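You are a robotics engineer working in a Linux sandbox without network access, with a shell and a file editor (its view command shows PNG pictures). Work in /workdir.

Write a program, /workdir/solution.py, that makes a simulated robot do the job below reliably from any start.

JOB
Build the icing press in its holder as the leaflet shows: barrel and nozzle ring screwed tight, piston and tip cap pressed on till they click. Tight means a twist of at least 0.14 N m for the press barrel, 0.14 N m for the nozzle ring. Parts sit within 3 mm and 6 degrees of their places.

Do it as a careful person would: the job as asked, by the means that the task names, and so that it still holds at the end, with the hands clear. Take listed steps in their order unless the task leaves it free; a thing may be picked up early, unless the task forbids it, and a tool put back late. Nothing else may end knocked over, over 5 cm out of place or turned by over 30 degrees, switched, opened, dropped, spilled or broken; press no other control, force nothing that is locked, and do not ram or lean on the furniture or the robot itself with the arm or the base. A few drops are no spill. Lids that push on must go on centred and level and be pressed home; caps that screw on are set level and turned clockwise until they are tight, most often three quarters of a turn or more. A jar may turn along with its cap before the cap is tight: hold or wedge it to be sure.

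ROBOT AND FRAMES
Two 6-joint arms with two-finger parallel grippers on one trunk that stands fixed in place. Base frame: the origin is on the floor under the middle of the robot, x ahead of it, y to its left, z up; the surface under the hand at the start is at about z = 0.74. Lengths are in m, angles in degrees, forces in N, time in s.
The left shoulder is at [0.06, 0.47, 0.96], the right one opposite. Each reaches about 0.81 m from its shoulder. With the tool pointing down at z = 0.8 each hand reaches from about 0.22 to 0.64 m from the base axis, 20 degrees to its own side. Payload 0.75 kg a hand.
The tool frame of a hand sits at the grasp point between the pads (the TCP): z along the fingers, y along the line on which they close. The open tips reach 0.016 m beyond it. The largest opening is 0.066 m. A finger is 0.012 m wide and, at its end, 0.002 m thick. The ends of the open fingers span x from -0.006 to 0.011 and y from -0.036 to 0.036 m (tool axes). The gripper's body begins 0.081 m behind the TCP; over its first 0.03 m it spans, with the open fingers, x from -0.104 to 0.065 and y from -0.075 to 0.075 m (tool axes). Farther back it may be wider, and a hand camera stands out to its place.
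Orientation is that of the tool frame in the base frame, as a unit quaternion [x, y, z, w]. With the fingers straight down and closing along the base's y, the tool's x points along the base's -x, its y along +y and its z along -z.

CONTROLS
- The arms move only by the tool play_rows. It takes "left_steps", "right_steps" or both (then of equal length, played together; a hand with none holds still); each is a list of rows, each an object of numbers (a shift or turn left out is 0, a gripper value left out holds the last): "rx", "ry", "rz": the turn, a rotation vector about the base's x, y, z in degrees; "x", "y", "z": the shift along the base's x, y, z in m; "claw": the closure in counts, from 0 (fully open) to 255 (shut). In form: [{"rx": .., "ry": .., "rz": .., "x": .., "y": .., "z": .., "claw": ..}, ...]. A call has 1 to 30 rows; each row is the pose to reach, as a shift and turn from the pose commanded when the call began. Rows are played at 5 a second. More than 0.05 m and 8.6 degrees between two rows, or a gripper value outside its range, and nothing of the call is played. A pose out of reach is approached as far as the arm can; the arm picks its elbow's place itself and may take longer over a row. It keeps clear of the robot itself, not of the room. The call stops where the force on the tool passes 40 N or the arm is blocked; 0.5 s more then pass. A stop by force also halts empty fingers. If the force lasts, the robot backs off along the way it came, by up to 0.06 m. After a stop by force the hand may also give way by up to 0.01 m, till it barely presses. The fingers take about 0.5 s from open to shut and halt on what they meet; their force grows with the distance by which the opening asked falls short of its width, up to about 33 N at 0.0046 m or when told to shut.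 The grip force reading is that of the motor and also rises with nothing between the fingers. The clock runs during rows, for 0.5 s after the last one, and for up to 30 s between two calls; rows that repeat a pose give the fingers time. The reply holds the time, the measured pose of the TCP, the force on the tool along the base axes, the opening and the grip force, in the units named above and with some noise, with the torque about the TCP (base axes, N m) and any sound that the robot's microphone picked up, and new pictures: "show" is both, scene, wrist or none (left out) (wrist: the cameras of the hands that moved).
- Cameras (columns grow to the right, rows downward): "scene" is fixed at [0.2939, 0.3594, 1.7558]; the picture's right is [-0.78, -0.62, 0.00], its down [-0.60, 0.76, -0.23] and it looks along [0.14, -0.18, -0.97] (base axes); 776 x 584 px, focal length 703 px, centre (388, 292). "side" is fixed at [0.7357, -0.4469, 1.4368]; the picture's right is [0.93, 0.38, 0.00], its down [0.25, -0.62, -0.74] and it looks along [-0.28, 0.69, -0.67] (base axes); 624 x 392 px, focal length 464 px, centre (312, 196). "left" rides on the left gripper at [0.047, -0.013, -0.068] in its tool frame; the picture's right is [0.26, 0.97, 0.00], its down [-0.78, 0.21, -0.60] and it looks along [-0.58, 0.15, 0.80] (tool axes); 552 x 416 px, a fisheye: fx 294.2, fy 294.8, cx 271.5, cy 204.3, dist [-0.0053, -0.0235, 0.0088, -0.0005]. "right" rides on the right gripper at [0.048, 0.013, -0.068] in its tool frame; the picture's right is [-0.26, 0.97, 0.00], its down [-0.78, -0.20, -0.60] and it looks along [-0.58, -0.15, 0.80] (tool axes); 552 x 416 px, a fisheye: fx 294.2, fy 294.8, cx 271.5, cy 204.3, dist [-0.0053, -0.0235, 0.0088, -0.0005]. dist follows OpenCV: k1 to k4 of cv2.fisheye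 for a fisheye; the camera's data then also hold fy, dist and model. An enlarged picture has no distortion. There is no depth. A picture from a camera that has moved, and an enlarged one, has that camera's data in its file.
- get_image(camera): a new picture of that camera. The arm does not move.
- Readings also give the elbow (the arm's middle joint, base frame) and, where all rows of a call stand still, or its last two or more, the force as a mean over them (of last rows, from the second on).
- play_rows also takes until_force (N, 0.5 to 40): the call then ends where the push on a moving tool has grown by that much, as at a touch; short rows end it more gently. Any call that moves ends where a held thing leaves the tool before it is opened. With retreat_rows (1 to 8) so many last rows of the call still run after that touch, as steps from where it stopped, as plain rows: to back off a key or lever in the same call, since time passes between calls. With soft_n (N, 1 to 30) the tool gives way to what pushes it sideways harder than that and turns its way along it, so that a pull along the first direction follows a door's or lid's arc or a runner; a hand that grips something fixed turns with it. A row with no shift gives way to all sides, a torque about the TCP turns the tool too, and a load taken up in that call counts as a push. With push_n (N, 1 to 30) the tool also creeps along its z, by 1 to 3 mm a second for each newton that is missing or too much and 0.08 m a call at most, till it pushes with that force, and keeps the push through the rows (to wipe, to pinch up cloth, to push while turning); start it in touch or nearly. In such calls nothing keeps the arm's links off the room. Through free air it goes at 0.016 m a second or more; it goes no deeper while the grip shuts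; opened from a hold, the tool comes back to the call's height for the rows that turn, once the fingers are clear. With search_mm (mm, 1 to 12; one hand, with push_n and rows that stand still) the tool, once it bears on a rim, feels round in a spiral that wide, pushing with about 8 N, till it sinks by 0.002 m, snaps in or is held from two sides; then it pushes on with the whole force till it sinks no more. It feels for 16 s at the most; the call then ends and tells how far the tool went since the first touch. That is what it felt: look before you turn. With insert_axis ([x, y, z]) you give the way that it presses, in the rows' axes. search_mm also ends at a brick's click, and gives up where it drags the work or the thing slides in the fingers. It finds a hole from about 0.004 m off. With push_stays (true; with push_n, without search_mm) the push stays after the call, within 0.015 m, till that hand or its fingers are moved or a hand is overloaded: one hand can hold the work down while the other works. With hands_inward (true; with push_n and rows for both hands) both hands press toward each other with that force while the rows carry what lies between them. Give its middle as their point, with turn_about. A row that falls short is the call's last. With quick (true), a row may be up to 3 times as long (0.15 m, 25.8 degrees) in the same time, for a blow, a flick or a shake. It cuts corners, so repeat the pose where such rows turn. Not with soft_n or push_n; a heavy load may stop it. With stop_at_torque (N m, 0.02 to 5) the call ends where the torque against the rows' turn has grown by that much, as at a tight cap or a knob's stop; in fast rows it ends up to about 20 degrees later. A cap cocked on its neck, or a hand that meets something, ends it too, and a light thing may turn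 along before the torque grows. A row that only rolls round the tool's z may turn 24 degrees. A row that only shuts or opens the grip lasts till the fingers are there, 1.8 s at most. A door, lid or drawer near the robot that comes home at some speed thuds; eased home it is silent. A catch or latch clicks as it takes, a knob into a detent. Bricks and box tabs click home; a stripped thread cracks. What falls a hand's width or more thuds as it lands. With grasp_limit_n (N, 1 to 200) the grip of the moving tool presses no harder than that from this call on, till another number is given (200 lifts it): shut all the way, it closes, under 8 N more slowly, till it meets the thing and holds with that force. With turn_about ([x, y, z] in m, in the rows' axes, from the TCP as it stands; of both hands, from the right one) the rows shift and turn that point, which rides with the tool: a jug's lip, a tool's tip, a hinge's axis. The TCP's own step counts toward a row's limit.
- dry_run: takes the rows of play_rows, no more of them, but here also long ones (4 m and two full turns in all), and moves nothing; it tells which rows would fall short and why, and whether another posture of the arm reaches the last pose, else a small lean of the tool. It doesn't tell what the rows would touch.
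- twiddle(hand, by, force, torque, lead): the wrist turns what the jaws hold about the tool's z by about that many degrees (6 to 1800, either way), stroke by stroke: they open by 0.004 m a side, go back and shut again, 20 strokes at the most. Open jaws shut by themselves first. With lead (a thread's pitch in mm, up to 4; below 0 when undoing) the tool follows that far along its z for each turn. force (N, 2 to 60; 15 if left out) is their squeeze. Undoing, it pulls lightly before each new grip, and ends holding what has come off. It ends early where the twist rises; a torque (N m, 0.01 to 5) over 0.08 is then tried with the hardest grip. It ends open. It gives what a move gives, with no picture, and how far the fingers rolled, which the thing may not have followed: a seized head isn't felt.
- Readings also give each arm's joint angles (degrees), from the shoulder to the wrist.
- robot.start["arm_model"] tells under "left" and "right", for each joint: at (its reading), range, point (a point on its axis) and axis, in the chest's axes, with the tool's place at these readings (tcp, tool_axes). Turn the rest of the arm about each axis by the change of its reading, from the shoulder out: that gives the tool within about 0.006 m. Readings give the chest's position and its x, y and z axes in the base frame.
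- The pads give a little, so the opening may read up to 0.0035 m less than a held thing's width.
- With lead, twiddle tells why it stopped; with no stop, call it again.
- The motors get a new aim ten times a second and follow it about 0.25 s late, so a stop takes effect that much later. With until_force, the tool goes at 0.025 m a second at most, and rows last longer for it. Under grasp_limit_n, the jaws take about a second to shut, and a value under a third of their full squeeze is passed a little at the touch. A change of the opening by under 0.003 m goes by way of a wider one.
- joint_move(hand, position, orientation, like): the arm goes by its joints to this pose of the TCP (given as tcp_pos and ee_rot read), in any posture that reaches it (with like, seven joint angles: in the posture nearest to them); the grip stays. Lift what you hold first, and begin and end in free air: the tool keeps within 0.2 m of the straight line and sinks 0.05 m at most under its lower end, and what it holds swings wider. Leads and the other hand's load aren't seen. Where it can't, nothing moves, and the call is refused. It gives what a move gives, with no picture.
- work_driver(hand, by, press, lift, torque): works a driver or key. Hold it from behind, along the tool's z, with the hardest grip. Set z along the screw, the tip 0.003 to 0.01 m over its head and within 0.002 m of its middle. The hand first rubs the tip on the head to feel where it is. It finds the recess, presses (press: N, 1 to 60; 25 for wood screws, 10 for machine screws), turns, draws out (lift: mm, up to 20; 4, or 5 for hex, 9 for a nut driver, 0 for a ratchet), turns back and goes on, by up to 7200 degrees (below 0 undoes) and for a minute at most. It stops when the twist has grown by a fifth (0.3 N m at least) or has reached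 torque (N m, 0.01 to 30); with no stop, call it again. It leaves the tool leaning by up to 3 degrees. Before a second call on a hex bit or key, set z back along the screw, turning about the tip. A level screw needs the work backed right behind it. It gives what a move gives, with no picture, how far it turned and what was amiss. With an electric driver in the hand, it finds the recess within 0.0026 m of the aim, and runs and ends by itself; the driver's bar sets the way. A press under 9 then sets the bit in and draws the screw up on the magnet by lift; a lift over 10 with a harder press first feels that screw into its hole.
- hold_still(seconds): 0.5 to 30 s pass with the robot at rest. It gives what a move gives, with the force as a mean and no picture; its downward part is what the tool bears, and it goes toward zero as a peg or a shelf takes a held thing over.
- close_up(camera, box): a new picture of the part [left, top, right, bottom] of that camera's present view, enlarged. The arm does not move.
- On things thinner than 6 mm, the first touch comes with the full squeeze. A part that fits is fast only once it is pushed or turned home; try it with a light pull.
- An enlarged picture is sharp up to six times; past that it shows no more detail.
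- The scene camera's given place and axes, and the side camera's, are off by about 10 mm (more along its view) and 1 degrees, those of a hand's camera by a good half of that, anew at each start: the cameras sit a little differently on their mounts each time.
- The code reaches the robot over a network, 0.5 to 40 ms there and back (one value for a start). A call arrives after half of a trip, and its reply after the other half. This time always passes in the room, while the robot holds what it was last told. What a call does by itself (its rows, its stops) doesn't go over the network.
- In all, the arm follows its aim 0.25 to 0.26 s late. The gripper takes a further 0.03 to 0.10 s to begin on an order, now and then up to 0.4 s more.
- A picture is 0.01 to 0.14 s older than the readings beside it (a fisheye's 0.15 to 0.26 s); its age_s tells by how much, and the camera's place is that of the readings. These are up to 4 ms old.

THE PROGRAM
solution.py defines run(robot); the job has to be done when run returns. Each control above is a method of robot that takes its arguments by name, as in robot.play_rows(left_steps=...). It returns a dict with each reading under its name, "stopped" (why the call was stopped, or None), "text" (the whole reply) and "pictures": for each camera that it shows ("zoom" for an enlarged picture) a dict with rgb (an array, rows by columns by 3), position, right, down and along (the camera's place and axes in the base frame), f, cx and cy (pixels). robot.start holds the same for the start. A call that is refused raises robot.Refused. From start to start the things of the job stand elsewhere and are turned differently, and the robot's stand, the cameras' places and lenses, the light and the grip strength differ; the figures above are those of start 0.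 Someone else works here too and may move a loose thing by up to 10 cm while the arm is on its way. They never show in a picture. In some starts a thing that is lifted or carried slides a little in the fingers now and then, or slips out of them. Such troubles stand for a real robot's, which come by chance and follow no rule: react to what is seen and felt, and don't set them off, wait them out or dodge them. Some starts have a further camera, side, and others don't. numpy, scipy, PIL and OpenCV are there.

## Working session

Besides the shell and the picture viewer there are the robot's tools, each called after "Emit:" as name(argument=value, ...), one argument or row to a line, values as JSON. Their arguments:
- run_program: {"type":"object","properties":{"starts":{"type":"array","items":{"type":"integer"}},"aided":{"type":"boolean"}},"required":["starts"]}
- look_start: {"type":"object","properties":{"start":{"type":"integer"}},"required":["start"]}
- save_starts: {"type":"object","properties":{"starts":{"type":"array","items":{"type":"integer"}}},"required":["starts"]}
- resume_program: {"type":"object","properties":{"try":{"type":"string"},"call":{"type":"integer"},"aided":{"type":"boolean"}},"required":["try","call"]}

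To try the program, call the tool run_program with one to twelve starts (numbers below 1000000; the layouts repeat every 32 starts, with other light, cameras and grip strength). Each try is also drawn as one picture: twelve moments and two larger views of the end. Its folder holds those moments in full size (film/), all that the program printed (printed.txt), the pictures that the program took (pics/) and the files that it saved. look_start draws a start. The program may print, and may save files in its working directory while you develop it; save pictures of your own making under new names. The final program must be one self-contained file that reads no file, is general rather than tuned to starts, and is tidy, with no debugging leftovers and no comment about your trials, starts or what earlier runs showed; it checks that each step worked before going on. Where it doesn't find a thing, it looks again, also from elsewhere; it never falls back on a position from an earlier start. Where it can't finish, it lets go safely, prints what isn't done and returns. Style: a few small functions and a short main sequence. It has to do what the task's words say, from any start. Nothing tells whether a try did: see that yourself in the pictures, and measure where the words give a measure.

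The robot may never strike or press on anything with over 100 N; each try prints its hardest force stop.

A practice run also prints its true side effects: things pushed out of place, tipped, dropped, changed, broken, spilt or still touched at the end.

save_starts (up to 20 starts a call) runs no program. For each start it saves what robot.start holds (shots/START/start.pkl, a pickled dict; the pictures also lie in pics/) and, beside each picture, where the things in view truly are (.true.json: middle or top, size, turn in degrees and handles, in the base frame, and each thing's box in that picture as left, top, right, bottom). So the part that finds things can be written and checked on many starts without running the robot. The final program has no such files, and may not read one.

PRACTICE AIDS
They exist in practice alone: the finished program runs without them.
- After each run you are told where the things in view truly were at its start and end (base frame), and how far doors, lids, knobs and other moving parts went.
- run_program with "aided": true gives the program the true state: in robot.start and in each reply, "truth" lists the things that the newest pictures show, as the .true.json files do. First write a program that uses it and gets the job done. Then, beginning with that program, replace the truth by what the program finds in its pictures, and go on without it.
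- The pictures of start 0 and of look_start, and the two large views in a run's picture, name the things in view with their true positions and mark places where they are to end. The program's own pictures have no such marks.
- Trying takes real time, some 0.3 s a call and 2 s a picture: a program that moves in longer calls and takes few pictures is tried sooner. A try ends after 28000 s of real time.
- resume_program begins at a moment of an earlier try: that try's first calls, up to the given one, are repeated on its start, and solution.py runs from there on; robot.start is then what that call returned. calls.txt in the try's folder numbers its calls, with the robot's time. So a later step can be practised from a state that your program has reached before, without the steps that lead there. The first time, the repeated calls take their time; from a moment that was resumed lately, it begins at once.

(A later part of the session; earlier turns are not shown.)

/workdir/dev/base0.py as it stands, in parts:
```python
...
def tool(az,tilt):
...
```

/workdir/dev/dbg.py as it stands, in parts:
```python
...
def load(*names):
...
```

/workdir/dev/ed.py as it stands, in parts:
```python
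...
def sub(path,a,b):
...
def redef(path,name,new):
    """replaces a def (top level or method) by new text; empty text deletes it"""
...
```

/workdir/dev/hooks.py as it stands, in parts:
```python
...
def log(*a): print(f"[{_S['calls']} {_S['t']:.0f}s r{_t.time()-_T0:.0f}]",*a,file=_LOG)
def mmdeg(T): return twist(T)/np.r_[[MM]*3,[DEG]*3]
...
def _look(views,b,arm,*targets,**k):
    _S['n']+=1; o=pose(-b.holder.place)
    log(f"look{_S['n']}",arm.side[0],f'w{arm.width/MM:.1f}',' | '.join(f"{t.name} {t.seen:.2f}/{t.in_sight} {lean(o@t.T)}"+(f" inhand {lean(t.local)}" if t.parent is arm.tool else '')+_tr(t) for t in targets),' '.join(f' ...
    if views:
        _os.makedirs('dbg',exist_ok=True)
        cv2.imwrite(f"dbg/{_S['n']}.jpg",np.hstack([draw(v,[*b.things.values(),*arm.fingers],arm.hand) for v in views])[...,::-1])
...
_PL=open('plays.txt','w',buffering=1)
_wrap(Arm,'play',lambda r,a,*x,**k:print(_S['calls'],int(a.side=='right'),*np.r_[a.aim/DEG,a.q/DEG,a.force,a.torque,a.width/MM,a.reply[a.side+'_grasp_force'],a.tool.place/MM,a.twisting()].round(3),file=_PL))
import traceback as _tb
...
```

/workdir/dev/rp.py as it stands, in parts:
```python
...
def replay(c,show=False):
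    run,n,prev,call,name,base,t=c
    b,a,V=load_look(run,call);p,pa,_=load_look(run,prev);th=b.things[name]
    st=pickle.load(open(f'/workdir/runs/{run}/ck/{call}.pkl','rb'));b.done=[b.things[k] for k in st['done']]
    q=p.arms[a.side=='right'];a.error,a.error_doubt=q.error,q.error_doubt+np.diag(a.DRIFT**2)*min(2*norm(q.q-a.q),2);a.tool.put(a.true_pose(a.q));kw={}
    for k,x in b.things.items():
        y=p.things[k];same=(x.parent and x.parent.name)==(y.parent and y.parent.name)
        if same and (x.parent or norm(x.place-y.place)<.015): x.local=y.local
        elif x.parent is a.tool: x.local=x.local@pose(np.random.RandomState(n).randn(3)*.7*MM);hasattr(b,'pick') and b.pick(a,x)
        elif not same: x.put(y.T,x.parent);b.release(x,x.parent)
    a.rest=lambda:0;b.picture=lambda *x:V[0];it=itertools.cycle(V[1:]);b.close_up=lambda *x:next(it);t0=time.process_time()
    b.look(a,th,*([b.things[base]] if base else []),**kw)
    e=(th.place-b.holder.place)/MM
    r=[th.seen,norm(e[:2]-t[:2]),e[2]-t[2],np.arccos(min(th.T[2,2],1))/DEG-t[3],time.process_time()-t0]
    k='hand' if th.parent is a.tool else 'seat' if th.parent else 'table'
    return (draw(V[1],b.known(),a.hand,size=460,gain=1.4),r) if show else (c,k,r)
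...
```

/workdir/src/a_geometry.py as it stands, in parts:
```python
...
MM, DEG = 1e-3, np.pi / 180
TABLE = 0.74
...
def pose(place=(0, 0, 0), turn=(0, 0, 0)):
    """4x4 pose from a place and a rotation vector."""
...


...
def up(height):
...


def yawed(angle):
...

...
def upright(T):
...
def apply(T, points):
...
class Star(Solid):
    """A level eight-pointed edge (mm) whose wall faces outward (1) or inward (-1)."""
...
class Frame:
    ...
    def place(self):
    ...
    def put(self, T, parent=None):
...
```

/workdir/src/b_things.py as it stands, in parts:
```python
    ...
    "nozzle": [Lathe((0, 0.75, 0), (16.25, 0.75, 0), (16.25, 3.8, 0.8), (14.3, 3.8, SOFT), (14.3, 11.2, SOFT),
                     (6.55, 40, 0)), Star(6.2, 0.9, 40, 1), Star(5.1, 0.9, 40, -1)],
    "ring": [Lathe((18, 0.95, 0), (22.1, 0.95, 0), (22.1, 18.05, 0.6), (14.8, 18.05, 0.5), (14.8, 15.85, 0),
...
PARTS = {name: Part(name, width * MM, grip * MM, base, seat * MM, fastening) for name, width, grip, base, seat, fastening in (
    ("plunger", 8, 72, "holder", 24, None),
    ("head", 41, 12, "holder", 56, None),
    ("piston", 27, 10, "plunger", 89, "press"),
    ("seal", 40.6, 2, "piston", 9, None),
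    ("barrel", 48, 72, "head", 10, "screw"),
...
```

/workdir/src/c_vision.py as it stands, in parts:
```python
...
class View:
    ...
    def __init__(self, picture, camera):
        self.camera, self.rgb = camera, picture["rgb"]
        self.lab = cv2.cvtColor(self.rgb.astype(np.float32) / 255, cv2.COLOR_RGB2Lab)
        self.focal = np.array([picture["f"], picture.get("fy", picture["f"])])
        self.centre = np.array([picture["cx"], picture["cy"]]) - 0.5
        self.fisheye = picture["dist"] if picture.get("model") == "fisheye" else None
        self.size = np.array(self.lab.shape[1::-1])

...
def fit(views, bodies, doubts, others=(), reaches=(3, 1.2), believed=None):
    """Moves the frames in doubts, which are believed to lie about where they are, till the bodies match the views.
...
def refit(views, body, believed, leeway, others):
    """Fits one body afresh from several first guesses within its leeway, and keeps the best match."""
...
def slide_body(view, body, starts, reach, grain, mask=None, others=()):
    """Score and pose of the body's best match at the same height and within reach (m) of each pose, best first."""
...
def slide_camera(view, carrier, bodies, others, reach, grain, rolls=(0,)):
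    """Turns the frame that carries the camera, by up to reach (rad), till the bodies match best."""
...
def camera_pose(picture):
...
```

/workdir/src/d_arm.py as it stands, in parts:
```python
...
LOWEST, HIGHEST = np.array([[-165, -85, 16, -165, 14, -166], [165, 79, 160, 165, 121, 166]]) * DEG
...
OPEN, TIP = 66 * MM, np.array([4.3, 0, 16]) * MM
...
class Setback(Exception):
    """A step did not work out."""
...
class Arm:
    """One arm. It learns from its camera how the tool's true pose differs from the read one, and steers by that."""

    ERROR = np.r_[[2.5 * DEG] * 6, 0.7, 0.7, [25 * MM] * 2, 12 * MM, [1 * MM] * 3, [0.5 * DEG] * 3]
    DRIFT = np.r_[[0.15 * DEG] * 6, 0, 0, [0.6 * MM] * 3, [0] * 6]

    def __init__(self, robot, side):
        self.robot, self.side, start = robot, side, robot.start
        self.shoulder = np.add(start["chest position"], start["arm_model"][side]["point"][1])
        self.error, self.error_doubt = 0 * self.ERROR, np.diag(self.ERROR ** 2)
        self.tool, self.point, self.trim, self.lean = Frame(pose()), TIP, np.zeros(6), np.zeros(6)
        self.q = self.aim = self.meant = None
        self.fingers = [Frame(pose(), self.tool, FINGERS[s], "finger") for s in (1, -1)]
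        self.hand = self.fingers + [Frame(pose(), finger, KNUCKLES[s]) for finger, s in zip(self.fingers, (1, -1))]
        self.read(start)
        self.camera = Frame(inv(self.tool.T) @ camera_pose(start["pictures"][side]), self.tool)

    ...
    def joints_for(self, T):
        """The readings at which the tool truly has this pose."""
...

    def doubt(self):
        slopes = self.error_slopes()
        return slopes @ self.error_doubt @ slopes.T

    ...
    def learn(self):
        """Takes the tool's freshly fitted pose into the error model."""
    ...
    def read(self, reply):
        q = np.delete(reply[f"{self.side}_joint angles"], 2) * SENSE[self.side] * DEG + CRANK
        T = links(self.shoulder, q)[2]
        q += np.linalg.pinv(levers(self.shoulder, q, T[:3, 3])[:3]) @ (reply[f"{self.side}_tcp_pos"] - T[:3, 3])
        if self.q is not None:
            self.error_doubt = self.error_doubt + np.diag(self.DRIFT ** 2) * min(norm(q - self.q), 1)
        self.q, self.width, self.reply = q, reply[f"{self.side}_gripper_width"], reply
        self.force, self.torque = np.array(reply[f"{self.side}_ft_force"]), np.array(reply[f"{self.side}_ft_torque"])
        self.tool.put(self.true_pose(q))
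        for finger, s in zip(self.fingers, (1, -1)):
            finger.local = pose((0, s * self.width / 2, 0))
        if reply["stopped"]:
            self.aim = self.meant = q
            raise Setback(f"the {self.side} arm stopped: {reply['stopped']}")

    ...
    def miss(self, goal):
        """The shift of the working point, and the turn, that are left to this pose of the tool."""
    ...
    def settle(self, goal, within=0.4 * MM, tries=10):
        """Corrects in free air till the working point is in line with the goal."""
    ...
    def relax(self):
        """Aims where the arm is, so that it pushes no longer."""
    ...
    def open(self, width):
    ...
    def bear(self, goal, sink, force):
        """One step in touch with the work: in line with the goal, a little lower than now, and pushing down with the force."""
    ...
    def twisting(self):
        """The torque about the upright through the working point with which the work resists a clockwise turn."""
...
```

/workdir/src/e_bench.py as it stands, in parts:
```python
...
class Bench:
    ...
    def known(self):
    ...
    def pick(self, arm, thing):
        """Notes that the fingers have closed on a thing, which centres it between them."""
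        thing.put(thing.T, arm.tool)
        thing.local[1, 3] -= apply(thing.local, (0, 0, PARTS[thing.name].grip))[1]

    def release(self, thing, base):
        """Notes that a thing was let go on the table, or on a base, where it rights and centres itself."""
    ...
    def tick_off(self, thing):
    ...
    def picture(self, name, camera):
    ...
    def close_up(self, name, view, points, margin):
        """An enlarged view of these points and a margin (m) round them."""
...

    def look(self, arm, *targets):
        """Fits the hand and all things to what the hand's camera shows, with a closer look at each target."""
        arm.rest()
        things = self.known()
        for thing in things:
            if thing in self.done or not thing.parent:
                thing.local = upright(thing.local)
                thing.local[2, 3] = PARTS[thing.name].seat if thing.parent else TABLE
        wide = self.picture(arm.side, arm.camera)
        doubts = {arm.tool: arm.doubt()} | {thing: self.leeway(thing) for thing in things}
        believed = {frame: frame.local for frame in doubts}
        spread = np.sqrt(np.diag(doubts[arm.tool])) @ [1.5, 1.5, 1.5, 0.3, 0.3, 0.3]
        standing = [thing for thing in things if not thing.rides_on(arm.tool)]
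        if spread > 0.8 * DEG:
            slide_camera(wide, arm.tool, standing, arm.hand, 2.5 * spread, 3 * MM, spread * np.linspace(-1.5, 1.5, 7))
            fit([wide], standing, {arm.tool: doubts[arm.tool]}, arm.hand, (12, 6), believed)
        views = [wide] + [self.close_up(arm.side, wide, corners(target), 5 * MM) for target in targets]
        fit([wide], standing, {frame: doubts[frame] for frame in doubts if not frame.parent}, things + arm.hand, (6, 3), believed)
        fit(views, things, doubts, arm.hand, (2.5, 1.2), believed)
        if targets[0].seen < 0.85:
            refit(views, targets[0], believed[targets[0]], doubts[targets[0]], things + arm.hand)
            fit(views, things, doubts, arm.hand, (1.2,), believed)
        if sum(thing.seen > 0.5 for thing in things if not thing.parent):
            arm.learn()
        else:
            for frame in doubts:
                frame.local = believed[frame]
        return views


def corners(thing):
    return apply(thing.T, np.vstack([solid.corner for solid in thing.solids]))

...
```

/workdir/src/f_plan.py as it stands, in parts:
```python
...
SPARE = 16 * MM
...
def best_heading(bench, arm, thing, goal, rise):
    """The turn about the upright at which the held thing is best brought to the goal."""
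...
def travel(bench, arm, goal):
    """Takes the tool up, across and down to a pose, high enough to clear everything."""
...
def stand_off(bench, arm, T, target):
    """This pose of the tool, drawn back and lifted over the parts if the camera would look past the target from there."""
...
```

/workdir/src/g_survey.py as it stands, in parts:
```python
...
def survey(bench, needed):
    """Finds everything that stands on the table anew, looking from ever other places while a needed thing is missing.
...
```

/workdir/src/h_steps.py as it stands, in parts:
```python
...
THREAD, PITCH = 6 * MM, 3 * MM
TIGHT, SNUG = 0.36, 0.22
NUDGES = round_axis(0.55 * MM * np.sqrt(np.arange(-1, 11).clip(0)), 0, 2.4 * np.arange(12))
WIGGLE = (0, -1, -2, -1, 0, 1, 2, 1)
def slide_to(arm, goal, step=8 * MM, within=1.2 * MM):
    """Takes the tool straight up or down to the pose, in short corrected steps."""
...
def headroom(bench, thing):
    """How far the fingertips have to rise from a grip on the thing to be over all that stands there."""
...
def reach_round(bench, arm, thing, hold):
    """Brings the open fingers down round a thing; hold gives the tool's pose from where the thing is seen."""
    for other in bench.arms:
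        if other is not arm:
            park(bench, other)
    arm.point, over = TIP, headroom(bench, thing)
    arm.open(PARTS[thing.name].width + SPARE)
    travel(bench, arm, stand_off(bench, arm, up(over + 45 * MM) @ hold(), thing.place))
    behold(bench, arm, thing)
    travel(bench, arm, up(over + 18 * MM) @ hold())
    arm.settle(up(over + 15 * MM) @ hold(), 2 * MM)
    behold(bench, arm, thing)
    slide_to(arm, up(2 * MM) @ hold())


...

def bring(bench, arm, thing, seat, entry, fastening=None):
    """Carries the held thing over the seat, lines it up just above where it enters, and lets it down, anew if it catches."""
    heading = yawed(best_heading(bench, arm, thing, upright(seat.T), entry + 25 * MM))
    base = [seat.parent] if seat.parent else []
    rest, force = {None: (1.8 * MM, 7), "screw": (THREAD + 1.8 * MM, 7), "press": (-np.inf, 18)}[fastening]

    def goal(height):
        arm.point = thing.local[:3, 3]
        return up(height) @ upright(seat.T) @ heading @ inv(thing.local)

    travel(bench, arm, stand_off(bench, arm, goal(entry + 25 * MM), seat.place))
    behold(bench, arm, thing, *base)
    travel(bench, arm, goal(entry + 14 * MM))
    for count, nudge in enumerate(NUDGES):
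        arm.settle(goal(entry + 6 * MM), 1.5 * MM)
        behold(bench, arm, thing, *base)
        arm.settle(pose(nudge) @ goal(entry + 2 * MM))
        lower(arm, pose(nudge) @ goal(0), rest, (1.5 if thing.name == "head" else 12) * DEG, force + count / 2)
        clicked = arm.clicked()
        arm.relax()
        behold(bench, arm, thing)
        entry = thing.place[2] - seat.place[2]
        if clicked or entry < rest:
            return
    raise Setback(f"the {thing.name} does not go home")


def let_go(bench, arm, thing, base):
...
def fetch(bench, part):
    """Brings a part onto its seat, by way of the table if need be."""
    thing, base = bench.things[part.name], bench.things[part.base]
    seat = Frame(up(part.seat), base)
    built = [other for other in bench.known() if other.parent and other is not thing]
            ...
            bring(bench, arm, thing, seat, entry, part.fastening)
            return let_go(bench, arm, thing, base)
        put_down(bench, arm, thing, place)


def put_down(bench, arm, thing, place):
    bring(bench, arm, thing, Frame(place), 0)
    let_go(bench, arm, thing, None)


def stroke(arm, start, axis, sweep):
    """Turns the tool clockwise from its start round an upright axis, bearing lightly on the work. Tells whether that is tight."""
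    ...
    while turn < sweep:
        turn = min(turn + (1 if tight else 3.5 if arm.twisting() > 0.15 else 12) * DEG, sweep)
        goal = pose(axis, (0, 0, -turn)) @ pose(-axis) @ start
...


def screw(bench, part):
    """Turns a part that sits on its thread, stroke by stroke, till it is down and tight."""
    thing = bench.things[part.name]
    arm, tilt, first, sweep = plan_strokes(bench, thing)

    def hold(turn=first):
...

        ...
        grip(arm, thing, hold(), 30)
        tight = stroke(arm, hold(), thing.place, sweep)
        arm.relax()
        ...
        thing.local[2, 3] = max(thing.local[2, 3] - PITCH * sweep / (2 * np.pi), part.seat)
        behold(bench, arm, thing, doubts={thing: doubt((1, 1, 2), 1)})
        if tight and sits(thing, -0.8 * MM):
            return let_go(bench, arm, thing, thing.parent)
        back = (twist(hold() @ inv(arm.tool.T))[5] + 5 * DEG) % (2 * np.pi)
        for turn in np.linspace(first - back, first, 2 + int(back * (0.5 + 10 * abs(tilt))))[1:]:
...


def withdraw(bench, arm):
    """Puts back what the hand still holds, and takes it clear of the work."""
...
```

View /workdir/view/a.png

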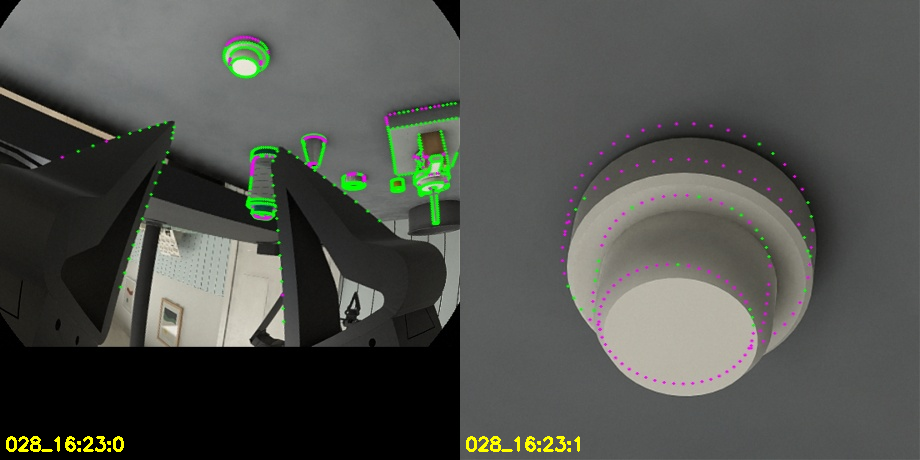

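```bash
cd /workdir; ./lg 028_start16 254 3; python - <<'E'
import numpy as np,re
np.set_printoptions(precision=1,suppress=True,linewidth=200)
d=np.loadtxt('runs/028_start16/plays.txt')
for r in d:
    if 253<r[0]<266: print(int(r[0]),r[2:8],r[8:14],r[22:25])
m=[]
for s in (0,5,10,13,16,28):
    d=np.loadtxt(f'runs/028_start{s}/plays.txt')
    for l in open(f'runs/028_start{s}/log.txt'):
        if ' look' in l:
            c=int(l.split()[0][1:]);i=np.searchsorted(d[:,0],c)-1
            m.append(np.linalg.norm(d[i,22:25]-d[i-1,22:25]))
print(np.quantile(m,[.1,.5,.75,.9,.95,.99]))
E
```

```text
[260] L23 l w43 piston 0.50/300 [-124 245.7 -0 0 0] T [-123 245] z0 tilt0 
[263] L24 l w43 piston 0.85/300 [-124.1 245.8 -0 -0 -0] T [-123 245] z0 tilt0 noz0.5
[268] L25 l w43 piston 0.89/286 [-124.7 246.3 0 0 -0] T [-123 245] z0 tilt0 
254 [ 14.8 -15.3 110.9  -0.6  81.1  -0. ] [ 15.  -15.3 111.7  -0.5  81.   -0. ] [ 270.1  527.1 1021. ]
257 [-12.8  53.3  54.2 -22.5  95.2 139.9] [-12.6  53.3  54.7 -22.6  94.9 140. ] [481.9 300.6 883.6]
258 [-12.6  52.6  53.8 -22.6  95.3 139.7] [-12.6  53.4  54.8 -22.4  95.1 140. ] [481.3 301.5 883.2]
261 [-12.6  52.6  53.8 -22.6  95.3 139.7] [-12.7  53.4  54.7 -22.2  94.8 140. ] [481.9 302.7 882.9]
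264 [-19.5  54.3  70.4 -25.7  77.  141.4] [-19.4  54.3  70.9 -25.5  76.8 141. ] [428.6 254.9 799.4]
265 [-19.5  54.7  70.5 -25.7  76.7 141.6] [-19.4  54.8  71.  -25.5  76.4 141.2] [428.6 254.9 795.5]
[0.1 0.6 1.2 1.7 2.  3.2]
```

```bash
cd /workdir; cat > /tmp/c.py <<'E'
import sys;sys.path.insert(0,'/workdir/dev')
from ll import *
D=[]
for s in (0,5,10,13,16,28):
    files=sorted([x for x in glob.glob(f'/workdir/runs/028_start{s}/pics/*.json') if 'true' not in x],key=lambda x:int(os.path.basename(x).split('_')[0]));P=None
    for f in files:
        d=json.load(open(f))
        if 'zoom' not in f: P=camera_pose(d) if 'left' in f or 'right' in f else None
        elif P is not None:
            t=mmdeg(inv(P)@camera_pose(d));D.append([norm(t[:3]),norm(t[3:])])
            if D[-1][1]>.1: print(s,os.path.basename(f),t,d.get('age_s'))
print(len(D),np.quantile(D,[.5,.9,.99],axis=0).tolist(),d)
E
python /tmp/c.py
```

```text
0 027_zoom.json [ 0.05  0.05  0.29 -0.11  0.02  0.02] 0.22
0 066_zoom.json [-0.28 -0.02 -0.12  0.02 -0.05 -0.12] 0.164
0 718_zoom.json [-0.01 -0.01  0.2  -0.12 -0.04 -0.01] 0.166
0 719_zoom.json [-0.01 -0.01  0.2  -0.12 -0.04 -0.01] 0.153
5 735_zoom.json [-0.02 -0.23 -0.67  0.23  0.03 -0.09] 0.164
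5 828_zoom.json [ 0.28 -0.06 -0.3   0.15 -0.    0.03] 0.205
5 982_zoom.json [-0.08  0.28  0.29 -0.1  -0.1  -0.09] 0.214
10 035_zoom.json [-0.27 -0.27 -0.22  0.12 -0.19 -0.13] 0.181
10 094_zoom.json [-0.19  0.11  0.23 -0.08  0.04 -0.1 ] 0.186
10 178_zoom.json [ 0.46  0.17 -0.21  0.09  0.23  0.14] 0.214
10 448_zoom.json [-0.29 -0.03  0.08 -0.05 -0.04 -0.11] 0.193
10 1411_zoom.json [ 0.44  0.28  0.32 -0.23  0.04  0.14] 0.177
13 055_zoom.json [ 0.24 -0.2  -0.41  0.18 -0.02  0.08] 0.233
13 889_zoom.json [-0.23  0.08  0.17 -0.12  0.   -0.  ] 0.246
13 961_zoom.json [-0.1   0.18  0.2  -0.11 -0.01 -0.01] 0.224
16 293_zoom.json [ 0.41 -0.37 -0.78  0.3   0.14  0.06] 0.22
16 479_zoom.json [-0.07 -0.21 -0.61  0.11 -0.01  0.11] 0.215
16 480_zoom.json [-0.   -0.32 -0.68  0.16 -0.01  0.14] 0.235
16 1172_zoom.json [ 0.42  0.    0.06 -0.02  0.08  0.13] 0.239
621 [[1.3597399555105182e-13, 0.0056942559180106446], [0.1414213562373503, 0.04113272916394845], [0.4950995399583513, 0.18656474731725553]] {'position': [0.2765, 0.4354, 1.0253], 'right': [0.6896, 0.7232, -0.0369], 'down': [0.4511, -0.3891, 0.8032], 'along': [0.5666, -0.5705, -0.5945], 'f': 1195.3, 'cx': 304.1, 'cy': 281.5, 'age_s': 0.256}
```

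```bash
cd /workdir; cat > /tmp/e1.py <<'E'
import sys; sys.path.insert(0,'/workdir/dev')
from ed import *
sub('b',"Star(6.2, 0.9, 40, 1), Star(5.1, 0.9, 40, -1)","Star(5.9, 0.78, 40.1, 1), Star(4.93, 0.65, 40.1, -1)")
sub('c','self.camera, self.rgb = camera, picture["rgb"]','self.camera, self.rgb, self.along = camera, picture["rgb"], np.array(picture["along"])')
sub('d',"[0.15 * DEG] * 6, 0, 0, [0.6 * MM] * 3","[0.22 * DEG] * 6, 0, 0, [0.9 * MM] * 3")
sub('d','''        self.q = self.aim = self.meant = None
''','''        self.q = self.aim = self.meant = None
        self.clicked = False
''')
sub('d','''        self.q, self.width, self.reply = q, reply[f"{self.side}_gripper_width"], reply
''','''        self.q, self.width = q, reply[f"{self.side}_gripper_width"]
        self.clicked |= any(sound in (reply.get("heard") or "") for sound in ("snap", "click"))
''')
redef('d','clicked','')
sub('d','''    def doubt(self):''','''    def reaches(self, T):
        """Whether the tool can go on to this pose within the joints' ranges, and without swinging round."""
        q = self.joints_for(T)
        return bool(((LOWEST < q) & (q < HIGHEST) & (abs(q - self.q) < 90 * DEG)).all())

    def doubt(self):''')
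redef('e','look','''
    def look(self, arm, *targets):
        """Fits the hand and all things to what the hand's camera shows, with a closer look at each target."""
        things = self.known()
        for thing in things:
            if thing in self.done or not thing.parent:
                thing.local = upright(thing.local)
                thing.local[2, 3] = PARTS[thing.name].seat if thing.parent else TABLE
        standing, doubts = [thing for thing in things if thing.parent is not arm.tool], {thing: self.leeway(thing) for thing in things}
        for _ in range(3):
            arm.rest()
            wide, doubts[arm.tool] = self.picture(arm.side, arm.camera), arm.doubt()
            believed = {frame: frame.local for frame in doubts}
            spread = np.sqrt(np.diag(doubts[arm.tool])) @ [1.5, 1.5, 1.5, 0.3, 0.3, 0.3]
            if spread > DEG:
                slide_camera(wide, arm.tool, standing, arm.hand, 2.5 * spread, 3 * MM, spread * np.linspace(-1.5, 1.5, 7))
                fit([wide], standing, {arm.tool: doubts[arm.tool]}, things + arm.hand, (12, 6), believed)
            views = [wide] + [self.close_up(arm.side, wide, corners(target), 5 * MM) for target in targets]
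            if norm(wide.along - views[-1].along) < 0.1 * DEG:
                break
        fit([wide], standing, {frame: doubts[frame] for frame in doubts if not frame.parent}, things + arm.hand, (6, 3), believed)
        fit(views, things, doubts, arm.hand, (2.5, 1.2), believed)
        if targets[0].seen < 0.85:
            refit(views, targets[0], believed[targets[0]], doubts[targets[0]], things + arm.hand)
            fit(views, things, doubts, arm.hand, (1.2,), believed)
        if any(thing.seen > 0.5 for thing in things if not thing.parent):
            arm.learn()
        else:
            for frame in [arm.tool, *standing]:
                frame.local = believed[frame]
        return views
''')
redef('h','behold','''
def behold(bench, arm, thing, *bases):
    """Looks at a thing and at what it goes on, and a little round about if they are not just where they are believed to be."""
    wide = bench.look(arm, thing, *bases)[0]
    needed = [thing] + [bench.holder] * (bool(bases) and bench.holder.in_sight > 100)
    if any(body.seen < 0.55 for body in needed):
        for body in needed:
            if body.seen < 0.55 and not body.parent:
                for _, T in slide_body(wide, body, [body.T], 25 * MM, 1.5 * MM, None, arm.hand):
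                    body.put(T)
        bench.look(arm, thing, *bases)
    for body in needed:
        if body.seen < 0.45:
            raise Setback(f"the {body.name} is not where it should be")
''')
sub('h',"    thing.put(thing.T, arm.tool)\n","    bench.pick(arm, thing)\n")
redef('h','lower','''
def lower(arm, goal, part, rest, force):
    """Lets the held part down in line with the tool's goal. Where it catches above rest, it is wiggled under a growing push."""
    centre, push, phase = apply(goal, arm.point), 0.0, 0
    height = -arm.miss(goal)[0][2]
    while push < (force if height > rest or force > PRESS else 1) and height > -6 * MM and not arm.clicked:
        wiggle = (1.5 if part.name == "head" and height < 28 * MM else 12) * DEG
        turned = up(height) @ pose(centre, (0, 0, wiggle * WIGGLE[phase % len(WIGGLE)])) @ pose(-centre) @ goal
        arm.bear(turned if arm.reaches(turned) else goal, (2 if push > 0.4 else 3) * MM, push)
        before, height = height, -arm.miss(goal)[0][2]
        if before - height > 0.7 * MM:
            push /= 2
        else:
            push, phase = 0.5 + 1.125 * push, phase + (height > rest)
''')
redef('h','bring','''
def bring(bench, arm, thing, seat, entry, fastening=None):
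    """Carries the held thing over the seat, lines it up just above where it enters, and lets it down, anew if it catches."""
    heading = yawed(best_heading(bench, arm, thing, upright(seat.T), entry + 25 * MM))
    base, arm.clicked = [seat.parent] if seat.parent else [], False
    rest, force = {None: (1.6 * MM, 7), "screw": (THREAD + 1.8 * MM, 7), "press": (3 * MM, PRESS + 3)}[fastening]

    def goal(height):
        arm.point = thing.local[:3, 3]
        return up(height) @ upright(seat.T) @ heading @ inv(thing.local)

    travel(bench, arm, stand_off(bench, arm, goal(entry + 25 * MM), seat.place))
    behold(bench, arm, thing, *base)
    travel(bench, arm, goal(entry + 14 * MM))
    for count, nudge in enumerate(NUDGES):
        arm.settle(goal(entry + 6 * MM), 1.5 * MM)
        behold(bench, arm, thing, *base)
        arm.settle(pose(nudge) @ goal(entry + 2 * MM))
        lower(arm, pose(nudge) @ goal(0), PARTS[thing.name], rest, force + count / 2)
        arm.relax()
        if not arm.clicked:
            behold(bench, arm, thing)
        entry = thing.place[2] - seat.place[2]
        if arm.clicked if fastening == "press" else entry < rest + 0.25 * MM * count:
            return
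    raise Setback(f"the {thing.name} does not go home")
''')
redef('h','let_go','''
def let_go(bench, arm, thing):
    arm.point = TIP
    arm.open(PARTS[thing.name].width + SPARE)
    slide_to(arm, up(headroom(bench, thing) + 15 * MM) @ arm.tool.T, within=2 * MM)
    behold(bench, arm, thing)
''')
redef('h','sits','''
def sits(thing, above=1.8 * MM, askew=5 * DEG):
    """Whether a part was last seen on its seat, no more than so far above it and askew."""
    part = PARTS[thing.name]
    return bool(thing.parent and thing.parent.name == part.base and norm(thing.local[:2, 3]) < 5 * MM
                and -3 * MM < thing.local[2, 3] - part.seat < above and thing.T[2, 2] > np.cos(askew))
''')
sub('h','''            return let_go(bench, arm, thing, base)
''','''            bench.release(thing, base)
            if part.fastening == "press":
                bench.tick_off(thing)
            return let_go(bench, arm, thing)
''')
sub('h',"    let_go(bench, arm, thing, None)","    bench.release(thing, None)\n    let_go(bench, arm, thing)")
sub('h',"(1 if tight else 3.5 if arm.twisting() > 0.15 else 12)","(1 if tight else 12 if turn and arm.twisting() < 0.15 else 3.5)")
sub('h','''        behold(bench, arm, thing, doubts={thing: doubt((1, 1, 2), 1)})
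        if tight and sits(thing, -0.8 * MM):
            return let_go(bench, arm, thing, thing.parent)
''','''        behold(bench, arm, thing)
        if tight and sits(thing, (0.8 + 0.5 * tight) * MM):
            bench.tick_off(thing)
            return let_go(bench, arm, thing)
''')
sub('h',"        tight = stroke(arm, hold(), thing.place, sweep)","        tight = min(tight + 1, 3) * stroke(arm, hold(), thing.place, sweep)")
sub('h','''    thing = bench.things[part.name]
    arm, tilt,''','''    thing, tight = bench.things[part.name], 0
    arm, tilt,''')
sub('h',"TIGHT, SNUG = 0.36, 0.22","TIGHT, SNUG, PRESS = 0.36, 0.22, 15")
redef('h','mount','''
def attempt(bench, part):
    thing = bench.things[part.name]
    missed = [other for other in bench.known() if not other.parent and other.in_sight > 60 and other.seen < 0.2]
    if missed:
        survey(bench, missed)
    leeway = (THREAD + 5 * MM, 15 * DEG) if part.fastening == "screw" else ()
    if part.fastening == "press" or not sits(thing, *leeway):
        fetch(bench, part)
    if part.fastening == "screw" and sits(thing, *leeway):
        screw(bench, part)
    elif not part.fastening and sits(thing):
        bench.tick_off(thing)


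def mount(bench, part):
    """Does one step of the leaflet, starting it afresh after a setback."""
    thing = bench.things[part.name]
    for _ in range(6):
        try:
            attempt(bench, part)
        except Setback as setback:
            print(f"{setback}; trying again")
            for arm in bench.arms:
                withdraw(bench, arm)
            if thing.seen < 0.45 and thing not in bench.done:
                thing.put(thing.home)
            survey(bench, [thing, bench.holder])
        if thing in bench.done:
            return
    raise Setback(f"the {part.name} could not be fitted")
''')
sub('dev/hooks.py',"a.reply[a.side+'_grasp_force']","0")
sub('dev/hooks.py',"t.in_sight>25 and t.seen<.5))","t.in_sight>25 and (t.seen<.5 or t is b.holder and len(targets)>1)))")
sub('dev/rp.py',"b.picture=lambda *x:V[0];","b.picture=lambda *x:V[0];V[-1].along=V[0].along;")
E
python /tmp/e1.py; BAD="0:74 13:55 13:58 13:59 28:27 5:55 5:57 5:58 5:59 5:65"; python dev/rp.py 028 3 $BAD; ./mk
```

```text
table 34 seen 0.62/0.85 err [1.86, 0.0, 0.0, 0.57]
hand 73 seen 0.73/0.84 err [1.13, 0.49, 0.58, 0.84]
seat 49 seen 0.71/0.84 err [0.72, 0.34, 0.5, 0.87]
17; 0:74 cap table 0.92 [ 3.7 -0.   0. ]; 10:16 head table 0.04 [113.6   0.    0. ]; 10:85 cap hand 0.78 [ 2.5 -0.6  3.8]; 13:55 nozzle hand 0.84 [ 2.9  1.6 -1.3]; 13:58 nozzle seat 0.84 [ 1.6 -0.6  0.9]; 13:59 nozzle seat 0.71 [ 1.5 -0.4  0.6]; 13:88 cap hand 0.71 [1.2 0.1 4. ]; 16:23 piston table 0.42 [2.6 0.  0. ]; 28:27 piston seat 0.66 [ 0.4 -0.5  0.2]; 5:52 nozzle hand 0.82 [ 2.1  2.4 -0.1]; 5:55 nozzle table 0.62 [ 1.6 -0.   0. ]; 5:57 nozzle table 0.61 [ 4.8 -0.   0. ]; 5:58 nozzle table 0.65 [ 0.6 -0.   0. ]; 5:59 nozzle table 0.62 [4.3 0.  0. ]; 5:65 nozzle seat 0.72 [ 0.8 -0.   0.3]; 5:73 ring seat 0.53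 [ 1.4 -1.6  2.2]; 5:76 ring hand 0.61 [ 5.9 -0.4  1. ]
```

Emit:
run_program(
  starts=[1,2,3,8,9,19,23,26,29,31],
  aided=true,
)

```text
start 1: the program ran to its end; ended at 1557 s after 1385 calls; force stops 0; side effects: none; picture: runs/029_start1/film.png
truly, at the start (base frame, m): press holder middle [0.472, 0.043, 0.774], turned -89.0 degrees; plunger middle [0.41, 0.4, 0.789], turned 75.0 degrees; winged press head middle [0.236, -0.083, 0.75], turned -146.0 degrees; piston seal middle [0.635, -0.087, 0.744], turned -118.0 degrees; star nozzle middle [0.351, -0.029, 0.76], turned 146.0 degrees; piston middle [0.426, 0.236, 0.75], turned -162.0 degrees; press barrel middle [0.329, 0.136, 0.793], turned 16.0 degrees; nozzle ring middle [0.481, 0.326, 0.749], turned 4.0 degrees; tip cap middle [0.601, 0.156, 0.75], turned 132.0 degrees
truly, at the end (base frame, m): press holder middle [0.471, 0.043, 0.774], turned -87.0 degrees; plunger middle [0.471, 0.045, 0.813], turned -79.0 degrees; winged press head middle [0.471, 0.046, 0.806], turned 92.0 degrees; piston seal middle [0.471, 0.047, 0.867], turned -113.0 degrees; star nozzle middle [0.471, 0.046, 0.928], turned 85.0 degrees; piston middle [0.47, 0.047, 0.864], turned 47.0 degrees; press barrel middle [0.471, 0.046, 0.859], turned -112.0 degrees; nozzle ring middle [0.471, 0.046, 0.906], turned -148.0 degrees; tip cap middle [0.471, 0.046, 0.943], turned 148.0 degrees; lid middle [0.58, 0.61, 0.828], turned -90.0 degrees; biscuit tin middle [0.58, 0.61, 0.782], turned -90.0 degrees; cake tin middle [0.57, -0.41, 0.777], turned -90.0 degrees
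plunger: fitted
head: fitted
piston: fitted
the fingers have not got the seal; trying again
seal: fitted
barrel: fitted
nozzle: fitted
ring: fitted
cap: fitted

start 2: the program ran to its end; ended at 1484 s after 1303 calls; force stops 0; side effects: none; picture: runs/029_start2/film.png
truly, at the start (base frame, m): press holder middle [0.412, 0.01, 0.774], turned 116.0 degrees; plunger middle [0.638, 0.211, 0.789], turned 44.0 degrees; winged press head middle [0.254, -0.066, 0.75], turned 119.0 degrees; piston seal middle [0.58, -0.06, 0.744], turned -2.0 degrees; star nozzle middle [0.499, -0.127, 0.76], turned 131.0 degrees; piston middle [0.446, 0.287, 0.75], turned -92.0 degrees; press barrel middle [0.557, 0.108, 0.793], turned -66.0 degrees; nozzle ring middle [0.359, 0.226, 0.749], turned 102.0 degrees; tip cap middle [0.582, -0.312, 0.75], turned -64.0 degrees
truly, at the end (base frame, m): press holder middle [0.412, 0.009, 0.774], turned 115.0 degrees; plunger middle [0.411, 0.011, 0.813], turned -24.0 degrees; winged press head middle [0.411, 0.011, 0.806], turned -65.0 degrees; piston seal middle [0.41, 0.012, 0.867], turned 17.0 degrees; star nozzle middle [0.411, 0.011, 0.928], turned 35.0 degrees; piston middle [0.41, 0.012, 0.864], turned 8.0 degrees; press barrel middle [0.411, 0.011, 0.859], turned -72.0 degrees; nozzle ring middle [0.411, 0.011, 0.906], turned -180.0 degrees; tip cap middle [0.411, 0.011, 0.943], turned 27.0 degrees; lid middle [0.58, 0.51, 0.828], turned -90.0 degrees; cake tin middle [0.57, -0.51, 0.777], turned -90.0 degrees; biscuit tin middle [0.58, 0.51, 0.782], turned -90.0 degrees
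plunger: fitted
head: fitted
piston: fitted
seal: fitted
barrel: fitted
nozzle: fitted
ring: fitted
cap: fitted

start 3: the program ran to its end; ended at 1447 s after 1247 calls; force stops 0; side effects: none; picture: runs/029_start3/film.png
truly, at the start (base frame, m): press holder middle [0.393, 0.161, 0.774], turned 19.0 degrees; plunger middle [0.451, 0.553, 0.789], turned -54.0 degrees; winged press head middle [0.288, -0.005, 0.75], turned -31.0 degrees; piston seal middle [0.534, 0.065, 0.744], turned 53.0 degrees; star nozzle middle [0.554, -0.135, 0.76], turned -58.0 degrees; piston middle [0.374, 0.298, 0.75], turned -48.0 degrees; press barrel middle [0.556, -0.015, 0.793], turned -17.0 degrees; nozzle ring middle [0.511, 0.365, 0.749], turned -45.0 degrees; tip cap middle [0.43, -0.145, 0.75], turned -45.0 degrees; cake tin middle [0.57, -0.31, 0.777], turned -90.0 degrees
truly, at the end (base frame, m): press holder middle [0.401, 0.196, 0.774], turned 16.0 degrees; plunger middle [0.408, 0.201, 0.815], turned -123.0 degrees; winged press head middle [0.408, 0.201, 0.812], turned 13.0 degrees; piston seal middle [0.414, 0.205, 0.869], turned -72.0 degrees; star nozzle middle [0.42, 0.208, 0.934], turned 5.0 degrees; piston middle [0.414, 0.205, 0.865], turned -72.0 degrees; press barrel middle [0.413, 0.204, 0.865], turned -102.0 degrees; nozzle ring middle [0.418, 0.207, 0.911], turned -43.0 degrees; tip cap middle [0.389, 0.163, 0.777], turned 35.0 degrees
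plunger: fitted
head: fitted
the fingers have not got the piston; trying again
piston: fitted
seal: fitted
barrel: fitted
nozzle: fitted
ring: fitted
the cap is not where it should be; trying again
the cap is not where it should be; trying again
not found: cap; not done: cap

start 8: the program ran to its end; ended at 1830 s after 1560 calls; force stops 0; side effects: none; picture: runs/029_start8/film.png
truly, at the start (base frame, m): press holder middle [0.542, 0.071, 0.774], turned 13.0 degrees; plunger middle [0.455, 0.379, 0.789], turned -37.0 degrees; winged press head middle [0.536, -0.164, 0.75], turned -93.0 degrees; piston seal middle [0.712, -0.181, 0.744], turned -113.0 degrees; star nozzle middle [0.384, 0.02, 0.76], turned -177.0 degrees; piston middle [0.353, 0.228, 0.75], turned -25.0 degrees; press barrel middle [0.538, 0.216, 0.793], turned 99.0 degrees; nozzle ring middle [0.478, 0.306, 0.749], turned -108.0 degrees; tip cap middle [0.537, -0.032, 0.75], turned 157.0 degrees
truly, at the end (base frame, m): press holder middle [0.541, 0.071, 0.774], turned 12.0 degrees; plunger middle [0.541, 0.071, 0.813], turned 122.0 degrees; winged press head middle [0.54, 0.071, 0.806], turned -168.0 degrees; piston seal middle [0.541, 0.071, 0.866], turned -118.0 degrees; star nozzle middle [0.54, 0.071, 0.928], turned 124.0 degrees; piston middle [0.541, 0.071, 0.863], turned 172.0 degrees; press barrel middle [0.54, 0.071, 0.859], turned 147.0 degrees; nozzle ring middle [0.54, 0.071, 0.906], turned -19.0 degrees; tip cap middle [0.54, 0.071, 0.943], turned -48.0 degrees; lid middle [0.63, 0.61, 0.828], turned -90.0 degrees
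plunger: fitted
head: fitted
piston: fitted
seal: fitted
barrel: fitted
nozzle: fitted
ring: fitted
cap: fitted

start 9: the program ran to its end; ended at 1621 s after 1402 calls; force stops 0; side effects: none; picture: runs/029_start9/film.png
truly, at the start (base frame, m): press holder middle [0.524, 0.04, 0.774], turned 163.0 degrees; plunger middle [0.522, 0.296, 0.789], turned 120.0 degrees; winged press head middle [0.373, -0.123, 0.75], turned 104.0 degrees; piston seal middle [0.407, 0.168, 0.744], turned 33.0 degrees; star nozzle middle [0.583, -0.086, 0.76], turned -17.0 degrees; piston middle [0.533, 0.212, 0.75], turned 157.0 degrees; press barrel middle [0.462, 0.394, 0.793], turned -122.0 degrees; nozzle ring middle [0.312, 0.166, 0.749], turned 159.0 degrees; tip cap middle [0.464, -0.271, 0.75], turned 105.0 degrees; cake tin middle [0.57, -0.41, 0.777], turned -90.0 degrees
truly, at the end (base frame, m): press holder middle [0.524, 0.04, 0.774], turned 163.0 degrees; plunger middle [0.523, 0.04, 0.813], turned 47.0 degrees; winged press head middle [0.524, 0.04, 0.806], turned 162.0 degrees; piston seal middle [0.524, 0.041, 0.866], turned 172.0 degrees; star nozzle middle [0.524, 0.041, 0.928], turned -75.0 degrees; piston middle [0.523, 0.04, 0.863], turned -108.0 degrees; press barrel middle [0.524, 0.04, 0.859], turned 82.0 degrees; nozzle ring middle [0.524, 0.04, 0.906], turned -31.0 degrees; tip cap middle [0.524, 0.041, 0.943], turned -170.0 degrees; lid middle [0.58, 0.61, 0.828], turned -90.0 degrees; biscuit tin middle [0.58, 0.61, 0.782], turned -90.0 degrees; cake tin middle [0.57, -0.41, 0.777], turned -90.0 degrees
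plunger: fitted
head: fitted
the piston is not where it should be; trying again
piston: fitted
seal: fitted
barrel: fitted
nozzle: fitted
ring: fitted
cap: fitted

start 19: the program ran to its end; ended at 1582 s after 1360 calls; force stops 0; side effects: none; picture: runs/029_start19/film.png
truly, at the start (base frame, m): press holder middle [0.47, 0.0, 0.774], turned -90.0 degrees; plunger middle [0.405, 0.286, 0.789], turned 180.0 degrees; winged press head middle [0.497, -0.318, 0.75], turned -140.0 degrees; piston seal middle [0.358, -0.142, 0.744], turned -115.0 degrees; star nozzle middle [0.436, -0.17, 0.76], turned -5.0 degrees; piston middle [0.506, 0.18, 0.75], turned 158.0 degrees; press barrel middle [0.334, -0.016, 0.793], turned -38.0 degrees; nozzle ring middle [0.323, 0.121, 0.749], turned -51.0 degrees; tip cap middle [0.527, -0.131, 0.75], turned 78.0 degrees; cake tin middle [0.57, -0.51, 0.777], turned -90.0 degrees
truly, at the end (base frame, m): press holder middle [0.47, 0.0, 0.774], turned -90.0 degrees; plunger middle [0.47, -0.002, 0.813], turned -69.0 degrees; winged press head middle [0.47, -0.002, 0.806], turned 89.0 degrees; piston seal middle [0.469, -0.002, 0.867], turned -44.0 degrees; star nozzle middle [0.469, -0.002, 0.928], turned -130.0 degrees; piston middle [0.469, -0.002, 0.864], turned -160.0 degrees; press barrel middle [0.47, -0.002, 0.859], turned 14.0 degrees; nozzle ring middle [0.47, -0.002, 0.906], turned 63.0 degrees; tip cap middle [0.469, -0.002, 0.943], turned 35.0 degrees; lid middle [0.58, 0.51, 0.828], turned -90.0 degrees; cake tin middle [0.57, -0.51, 0.777], turned -90.0 degrees; biscuit tin middle [0.58, 0.51, 0.782], turned -90.0 degrees
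plunger: fitted
head: fitted
piston: fitted
seal: fitted
the barrel is not where it should be; trying again
barrel: fitted
nozzle: fitted
ring: fitted
cap: fitted

start 23: the program ran to its end; ended at 1612 s after 1454 calls; force stops 0; side effects: none; picture: runs/029_start23/film.png
truly, at the start (base frame, m): press holder middle [0.582, 0.105, 0.774], turned -89.0 degrees; plunger middle [0.585, 0.241, 0.789], turned 132.0 degrees; winged press head middle [0.446, -0.197, 0.75], turned -65.0 degrees; piston seal middle [0.257, -0.018, 0.744], turned -89.0 degrees; star nozzle middle [0.502, -0.032, 0.76], turned -62.0 degrees; piston middle [0.286, 0.123, 0.75], turned 171.0 degrees; press barrel middle [0.464, 0.064, 0.793], turned 38.0 degrees; nozzle ring middle [0.455, 0.199, 0.749], turned 19.0 degrees; tip cap middle [0.366, 0.083, 0.75], turned -127.0 degrees; press leaflet middle [0.781, 0.134, 0.873], turned -95.0 degrees; lid middle [0.58, 0.61, 0.828], turned -90.0 degrees
truly, at the end (base frame, m): press holder middle [0.582, 0.105, 0.774], turned -90.0 degrees; plunger middle [0.582, 0.106, 0.813], turned 172.0 degrees; winged press head middle [0.582, 0.106, 0.806], turned -90.0 degrees; piston seal middle [0.583, 0.106, 0.866], turned 50.0 degrees; star nozzle middle [0.583, 0.106, 0.928], turned -30.0 degrees; piston middle [0.582, 0.106, 0.863], turned -31.0 degrees; press barrel middle [0.582, 0.106, 0.859], turned 13.0 degrees; nozzle ring middle [0.582, 0.106, 0.906], turned -88.0 degrees; tip cap middle [0.583, 0.106, 0.943], turned -12.0 degrees; lid middle [0.58, 0.61, 0.828], turned -90.0 degrees; biscuit tin middle [0.58, 0.61, 0.782], turned -90.0 degrees; cake tin middle [0.57, -0.41, 0.777], turned -90.0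 degrees
plunger: fitted
head: fitted
piston: fitted
seal: fitted
barrel: fitted
nozzle: fitted
ring: fitted
cap: fitted

start 26: the program ran to its end; ended at 1647 s after 1375 calls; force stops 0; side effects: none; picture: runs/029_start26/film.png
truly, at the start (base frame, m): press holder middle [0.528, 0.051, 0.774], turned -139.0 degrees; plunger middle [0.537, -0.095, 0.789], turned -60.0 degrees; winged press head middle [0.383, -0.185, 0.75], turned 45.0 degrees; piston seal middle [0.395, -0.35, 0.744], turned 163.0 degrees; star nozzle middle [0.531, -0.258, 0.76], turned 99.0 degrees; piston middle [0.318, -0.001, 0.75], turned 128.0 degrees; press barrel middle [0.535, 0.274, 0.793], turned -35.0 degrees; nozzle ring middle [0.417, 0.251, 0.749], turned -99.0 degrees; tip cap middle [0.477, -0.215, 0.75], turned -90.0 degrees; press leaflet middle [0.769, 0.068, 0.873], turned -95.0 degrees
truly, at the end (base frame, m): press holder middle [0.528, 0.051, 0.774], turned -140.0 degrees; plunger middle [0.528, 0.051, 0.813], turned -15.0 degrees; winged press head middle [0.527, 0.05, 0.806], turned -140.0 degrees; piston seal middle [0.528, 0.051, 0.866], turned -68.0 degrees; star nozzle middle [0.528, 0.05, 0.928], turned 58.0 degrees; piston middle [0.528, 0.051, 0.863], turned -145.0 degrees; press barrel middle [0.527, 0.05, 0.859], turned 0.0 degrees; nozzle ring middle [0.527, 0.05, 0.906], turned 23.0 degrees; tip cap middle [0.528, 0.05, 0.943], turned 7.0 degrees; lid middle [0.58, 0.51, 0.828], turned -90.0 degrees; biscuit tin middle [0.58, 0.51, 0.782], turned -90.0 degrees; cake tin middle [0.57, -0.51, 0.777], turned -90.0 degrees
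plunger: fitted
head: fitted
piston: fitted
seal: fitted
barrel: fitted
nozzle: fitted
ring: fitted
cap: fitted

start 29: the program ran to its end; ended at 1065 s after 846 calls; force stops 0; side effects: none; picture: runs/029_start29/film.png
truly, at the start (base frame, m): press holder middle [0.369, 0.099, 0.774], turned 24.0 degrees; plunger middle [0.502, 0.427, 0.789], turned -15.0 degrees; winged press head middle [0.663, -0.165, 0.75], turned 69.0 degrees; piston seal middle [0.453, -0.117, 0.744], turned -120.0 degrees; star nozzle middle [0.424, -0.045, 0.76], turned -127.0 degrees; piston middle [0.332, 0.304, 0.75], turned -51.0 degrees; press barrel middle [0.588, 0.147, 0.793], turned 12.0 degrees; nozzle ring middle [0.552, 0.302, 0.749], turned 28.0 degrees; tip cap middle [0.526, -0.235, 0.75], turned 95.0 degrees; cake tin middle [0.57, -0.41, 0.777], turned -90.0 degrees
truly, at the end (base frame, m): press holder middle [0.369, 0.099, 0.774], turned 24.0 degrees; plunger middle [0.369, 0.1, 0.813], turned -82.0 degrees; winged press head middle [0.37, 0.1, 0.806], turned 23.0 degrees; piston seal middle [0.37, 0.1, 0.866], turned 60.0 degrees; star nozzle middle [0.37, 0.1, 0.928], turned 153.0 degrees; piston middle [0.369, 0.1, 0.863], turned -86.0 degrees; press barrel middle [0.37, 0.1, 0.859], turned 55.0 degrees; nozzle ring middle [0.555, 0.296, 0.762], turned -2.0 degrees; tip cap middle [0.526, -0.235, 0.75], turned 95.0 degrees; lid middle [0.58, 0.61, 0.828], turned -90.0 degrees; cake tin middle [0.57, -0.41, 0.777], turned -90.0 degrees; biscuit tin middle [0.58, 0.61, 0.782], turned -90.0 degrees
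plunger: fitted
head: fitted
piston: fitted
seal: fitted
barrel: fitted
nozzle: fitted
the left arm stopped: stopped in row 11 (left hand): the held thing left the tool; the commanded pose is now the measured one; trying again
not found: ring; not done: ring, cap

start 31: the program ran to its end; ended at 3543 s after 2796 calls; force stops 0; side effects: none; picture: runs/029_start31/film.png
truly, at the start (base frame, m): press holder middle [0.503, 0.081, 0.774], turned -89.0 degrees; plunger middle [0.468, 0.219, 0.789], turned 29.0 degrees; winged press head middle [0.335, 0.108, 0.75], turned -133.0 degrees; piston seal middle [0.602, 0.103, 0.744], turned 162.0 degrees; star nozzle middle [0.378, 0.005, 0.76], turned -123.0 degrees; piston middle [0.574, 0.249, 0.75], turned 18.0 degrees; press barrel middle [0.311, -0.072, 0.793], turned 118.0 degrees; nozzle ring middle [0.333, 0.325, 0.749], turned 152.0 degrees; tip cap middle [0.59, -0.155, 0.75], turned 127.0 degrees
truly, at the end (base frame, m): press holder middle [0.502, 0.082, 0.774], turned -89.0 degrees; plunger middle [0.502, 0.083, 0.813], turned 13.0 degrees; winged press head middle [0.502, 0.083, 0.806], turned 90.0 degrees; piston seal middle [0.502, 0.083, 0.867], turned -135.0 degrees; star nozzle middle [0.502, 0.084, 0.928], turned -161.0 degrees; piston middle [0.502, 0.083, 0.864], turned -9.0 degrees; press barrel middle [0.502, 0.083, 0.859], turned 165.0 degrees; nozzle ring middle [0.502, 0.083, 0.906], turned -121.0 degrees; tip cap middle [0.557, -0.079, 0.75], turned 153.0 degrees; lid middle [0.58, 0.56, 0.828], turned -90.0 degrees; biscuit tin middle [0.58, 0.56, 0.782], turned -90.0 degrees; cake tin middle [0.57, -0.46, 0.777], turned -90.0 degrees; press leaflet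 middle [0.762, 0.133, 0.873], turned -86.0 degrees
plunger: fitted
head: fitted
piston: fitted
seal: fitted
barrel: fitted
nozzle: fitted
ring: fitted
the right arm stopped: stopped in row 24 (right hand): the held thing left the tool; the commanded pose is now the measured one; trying again
row 1 steps farther than a row can; nothing moved; not done: cap
```

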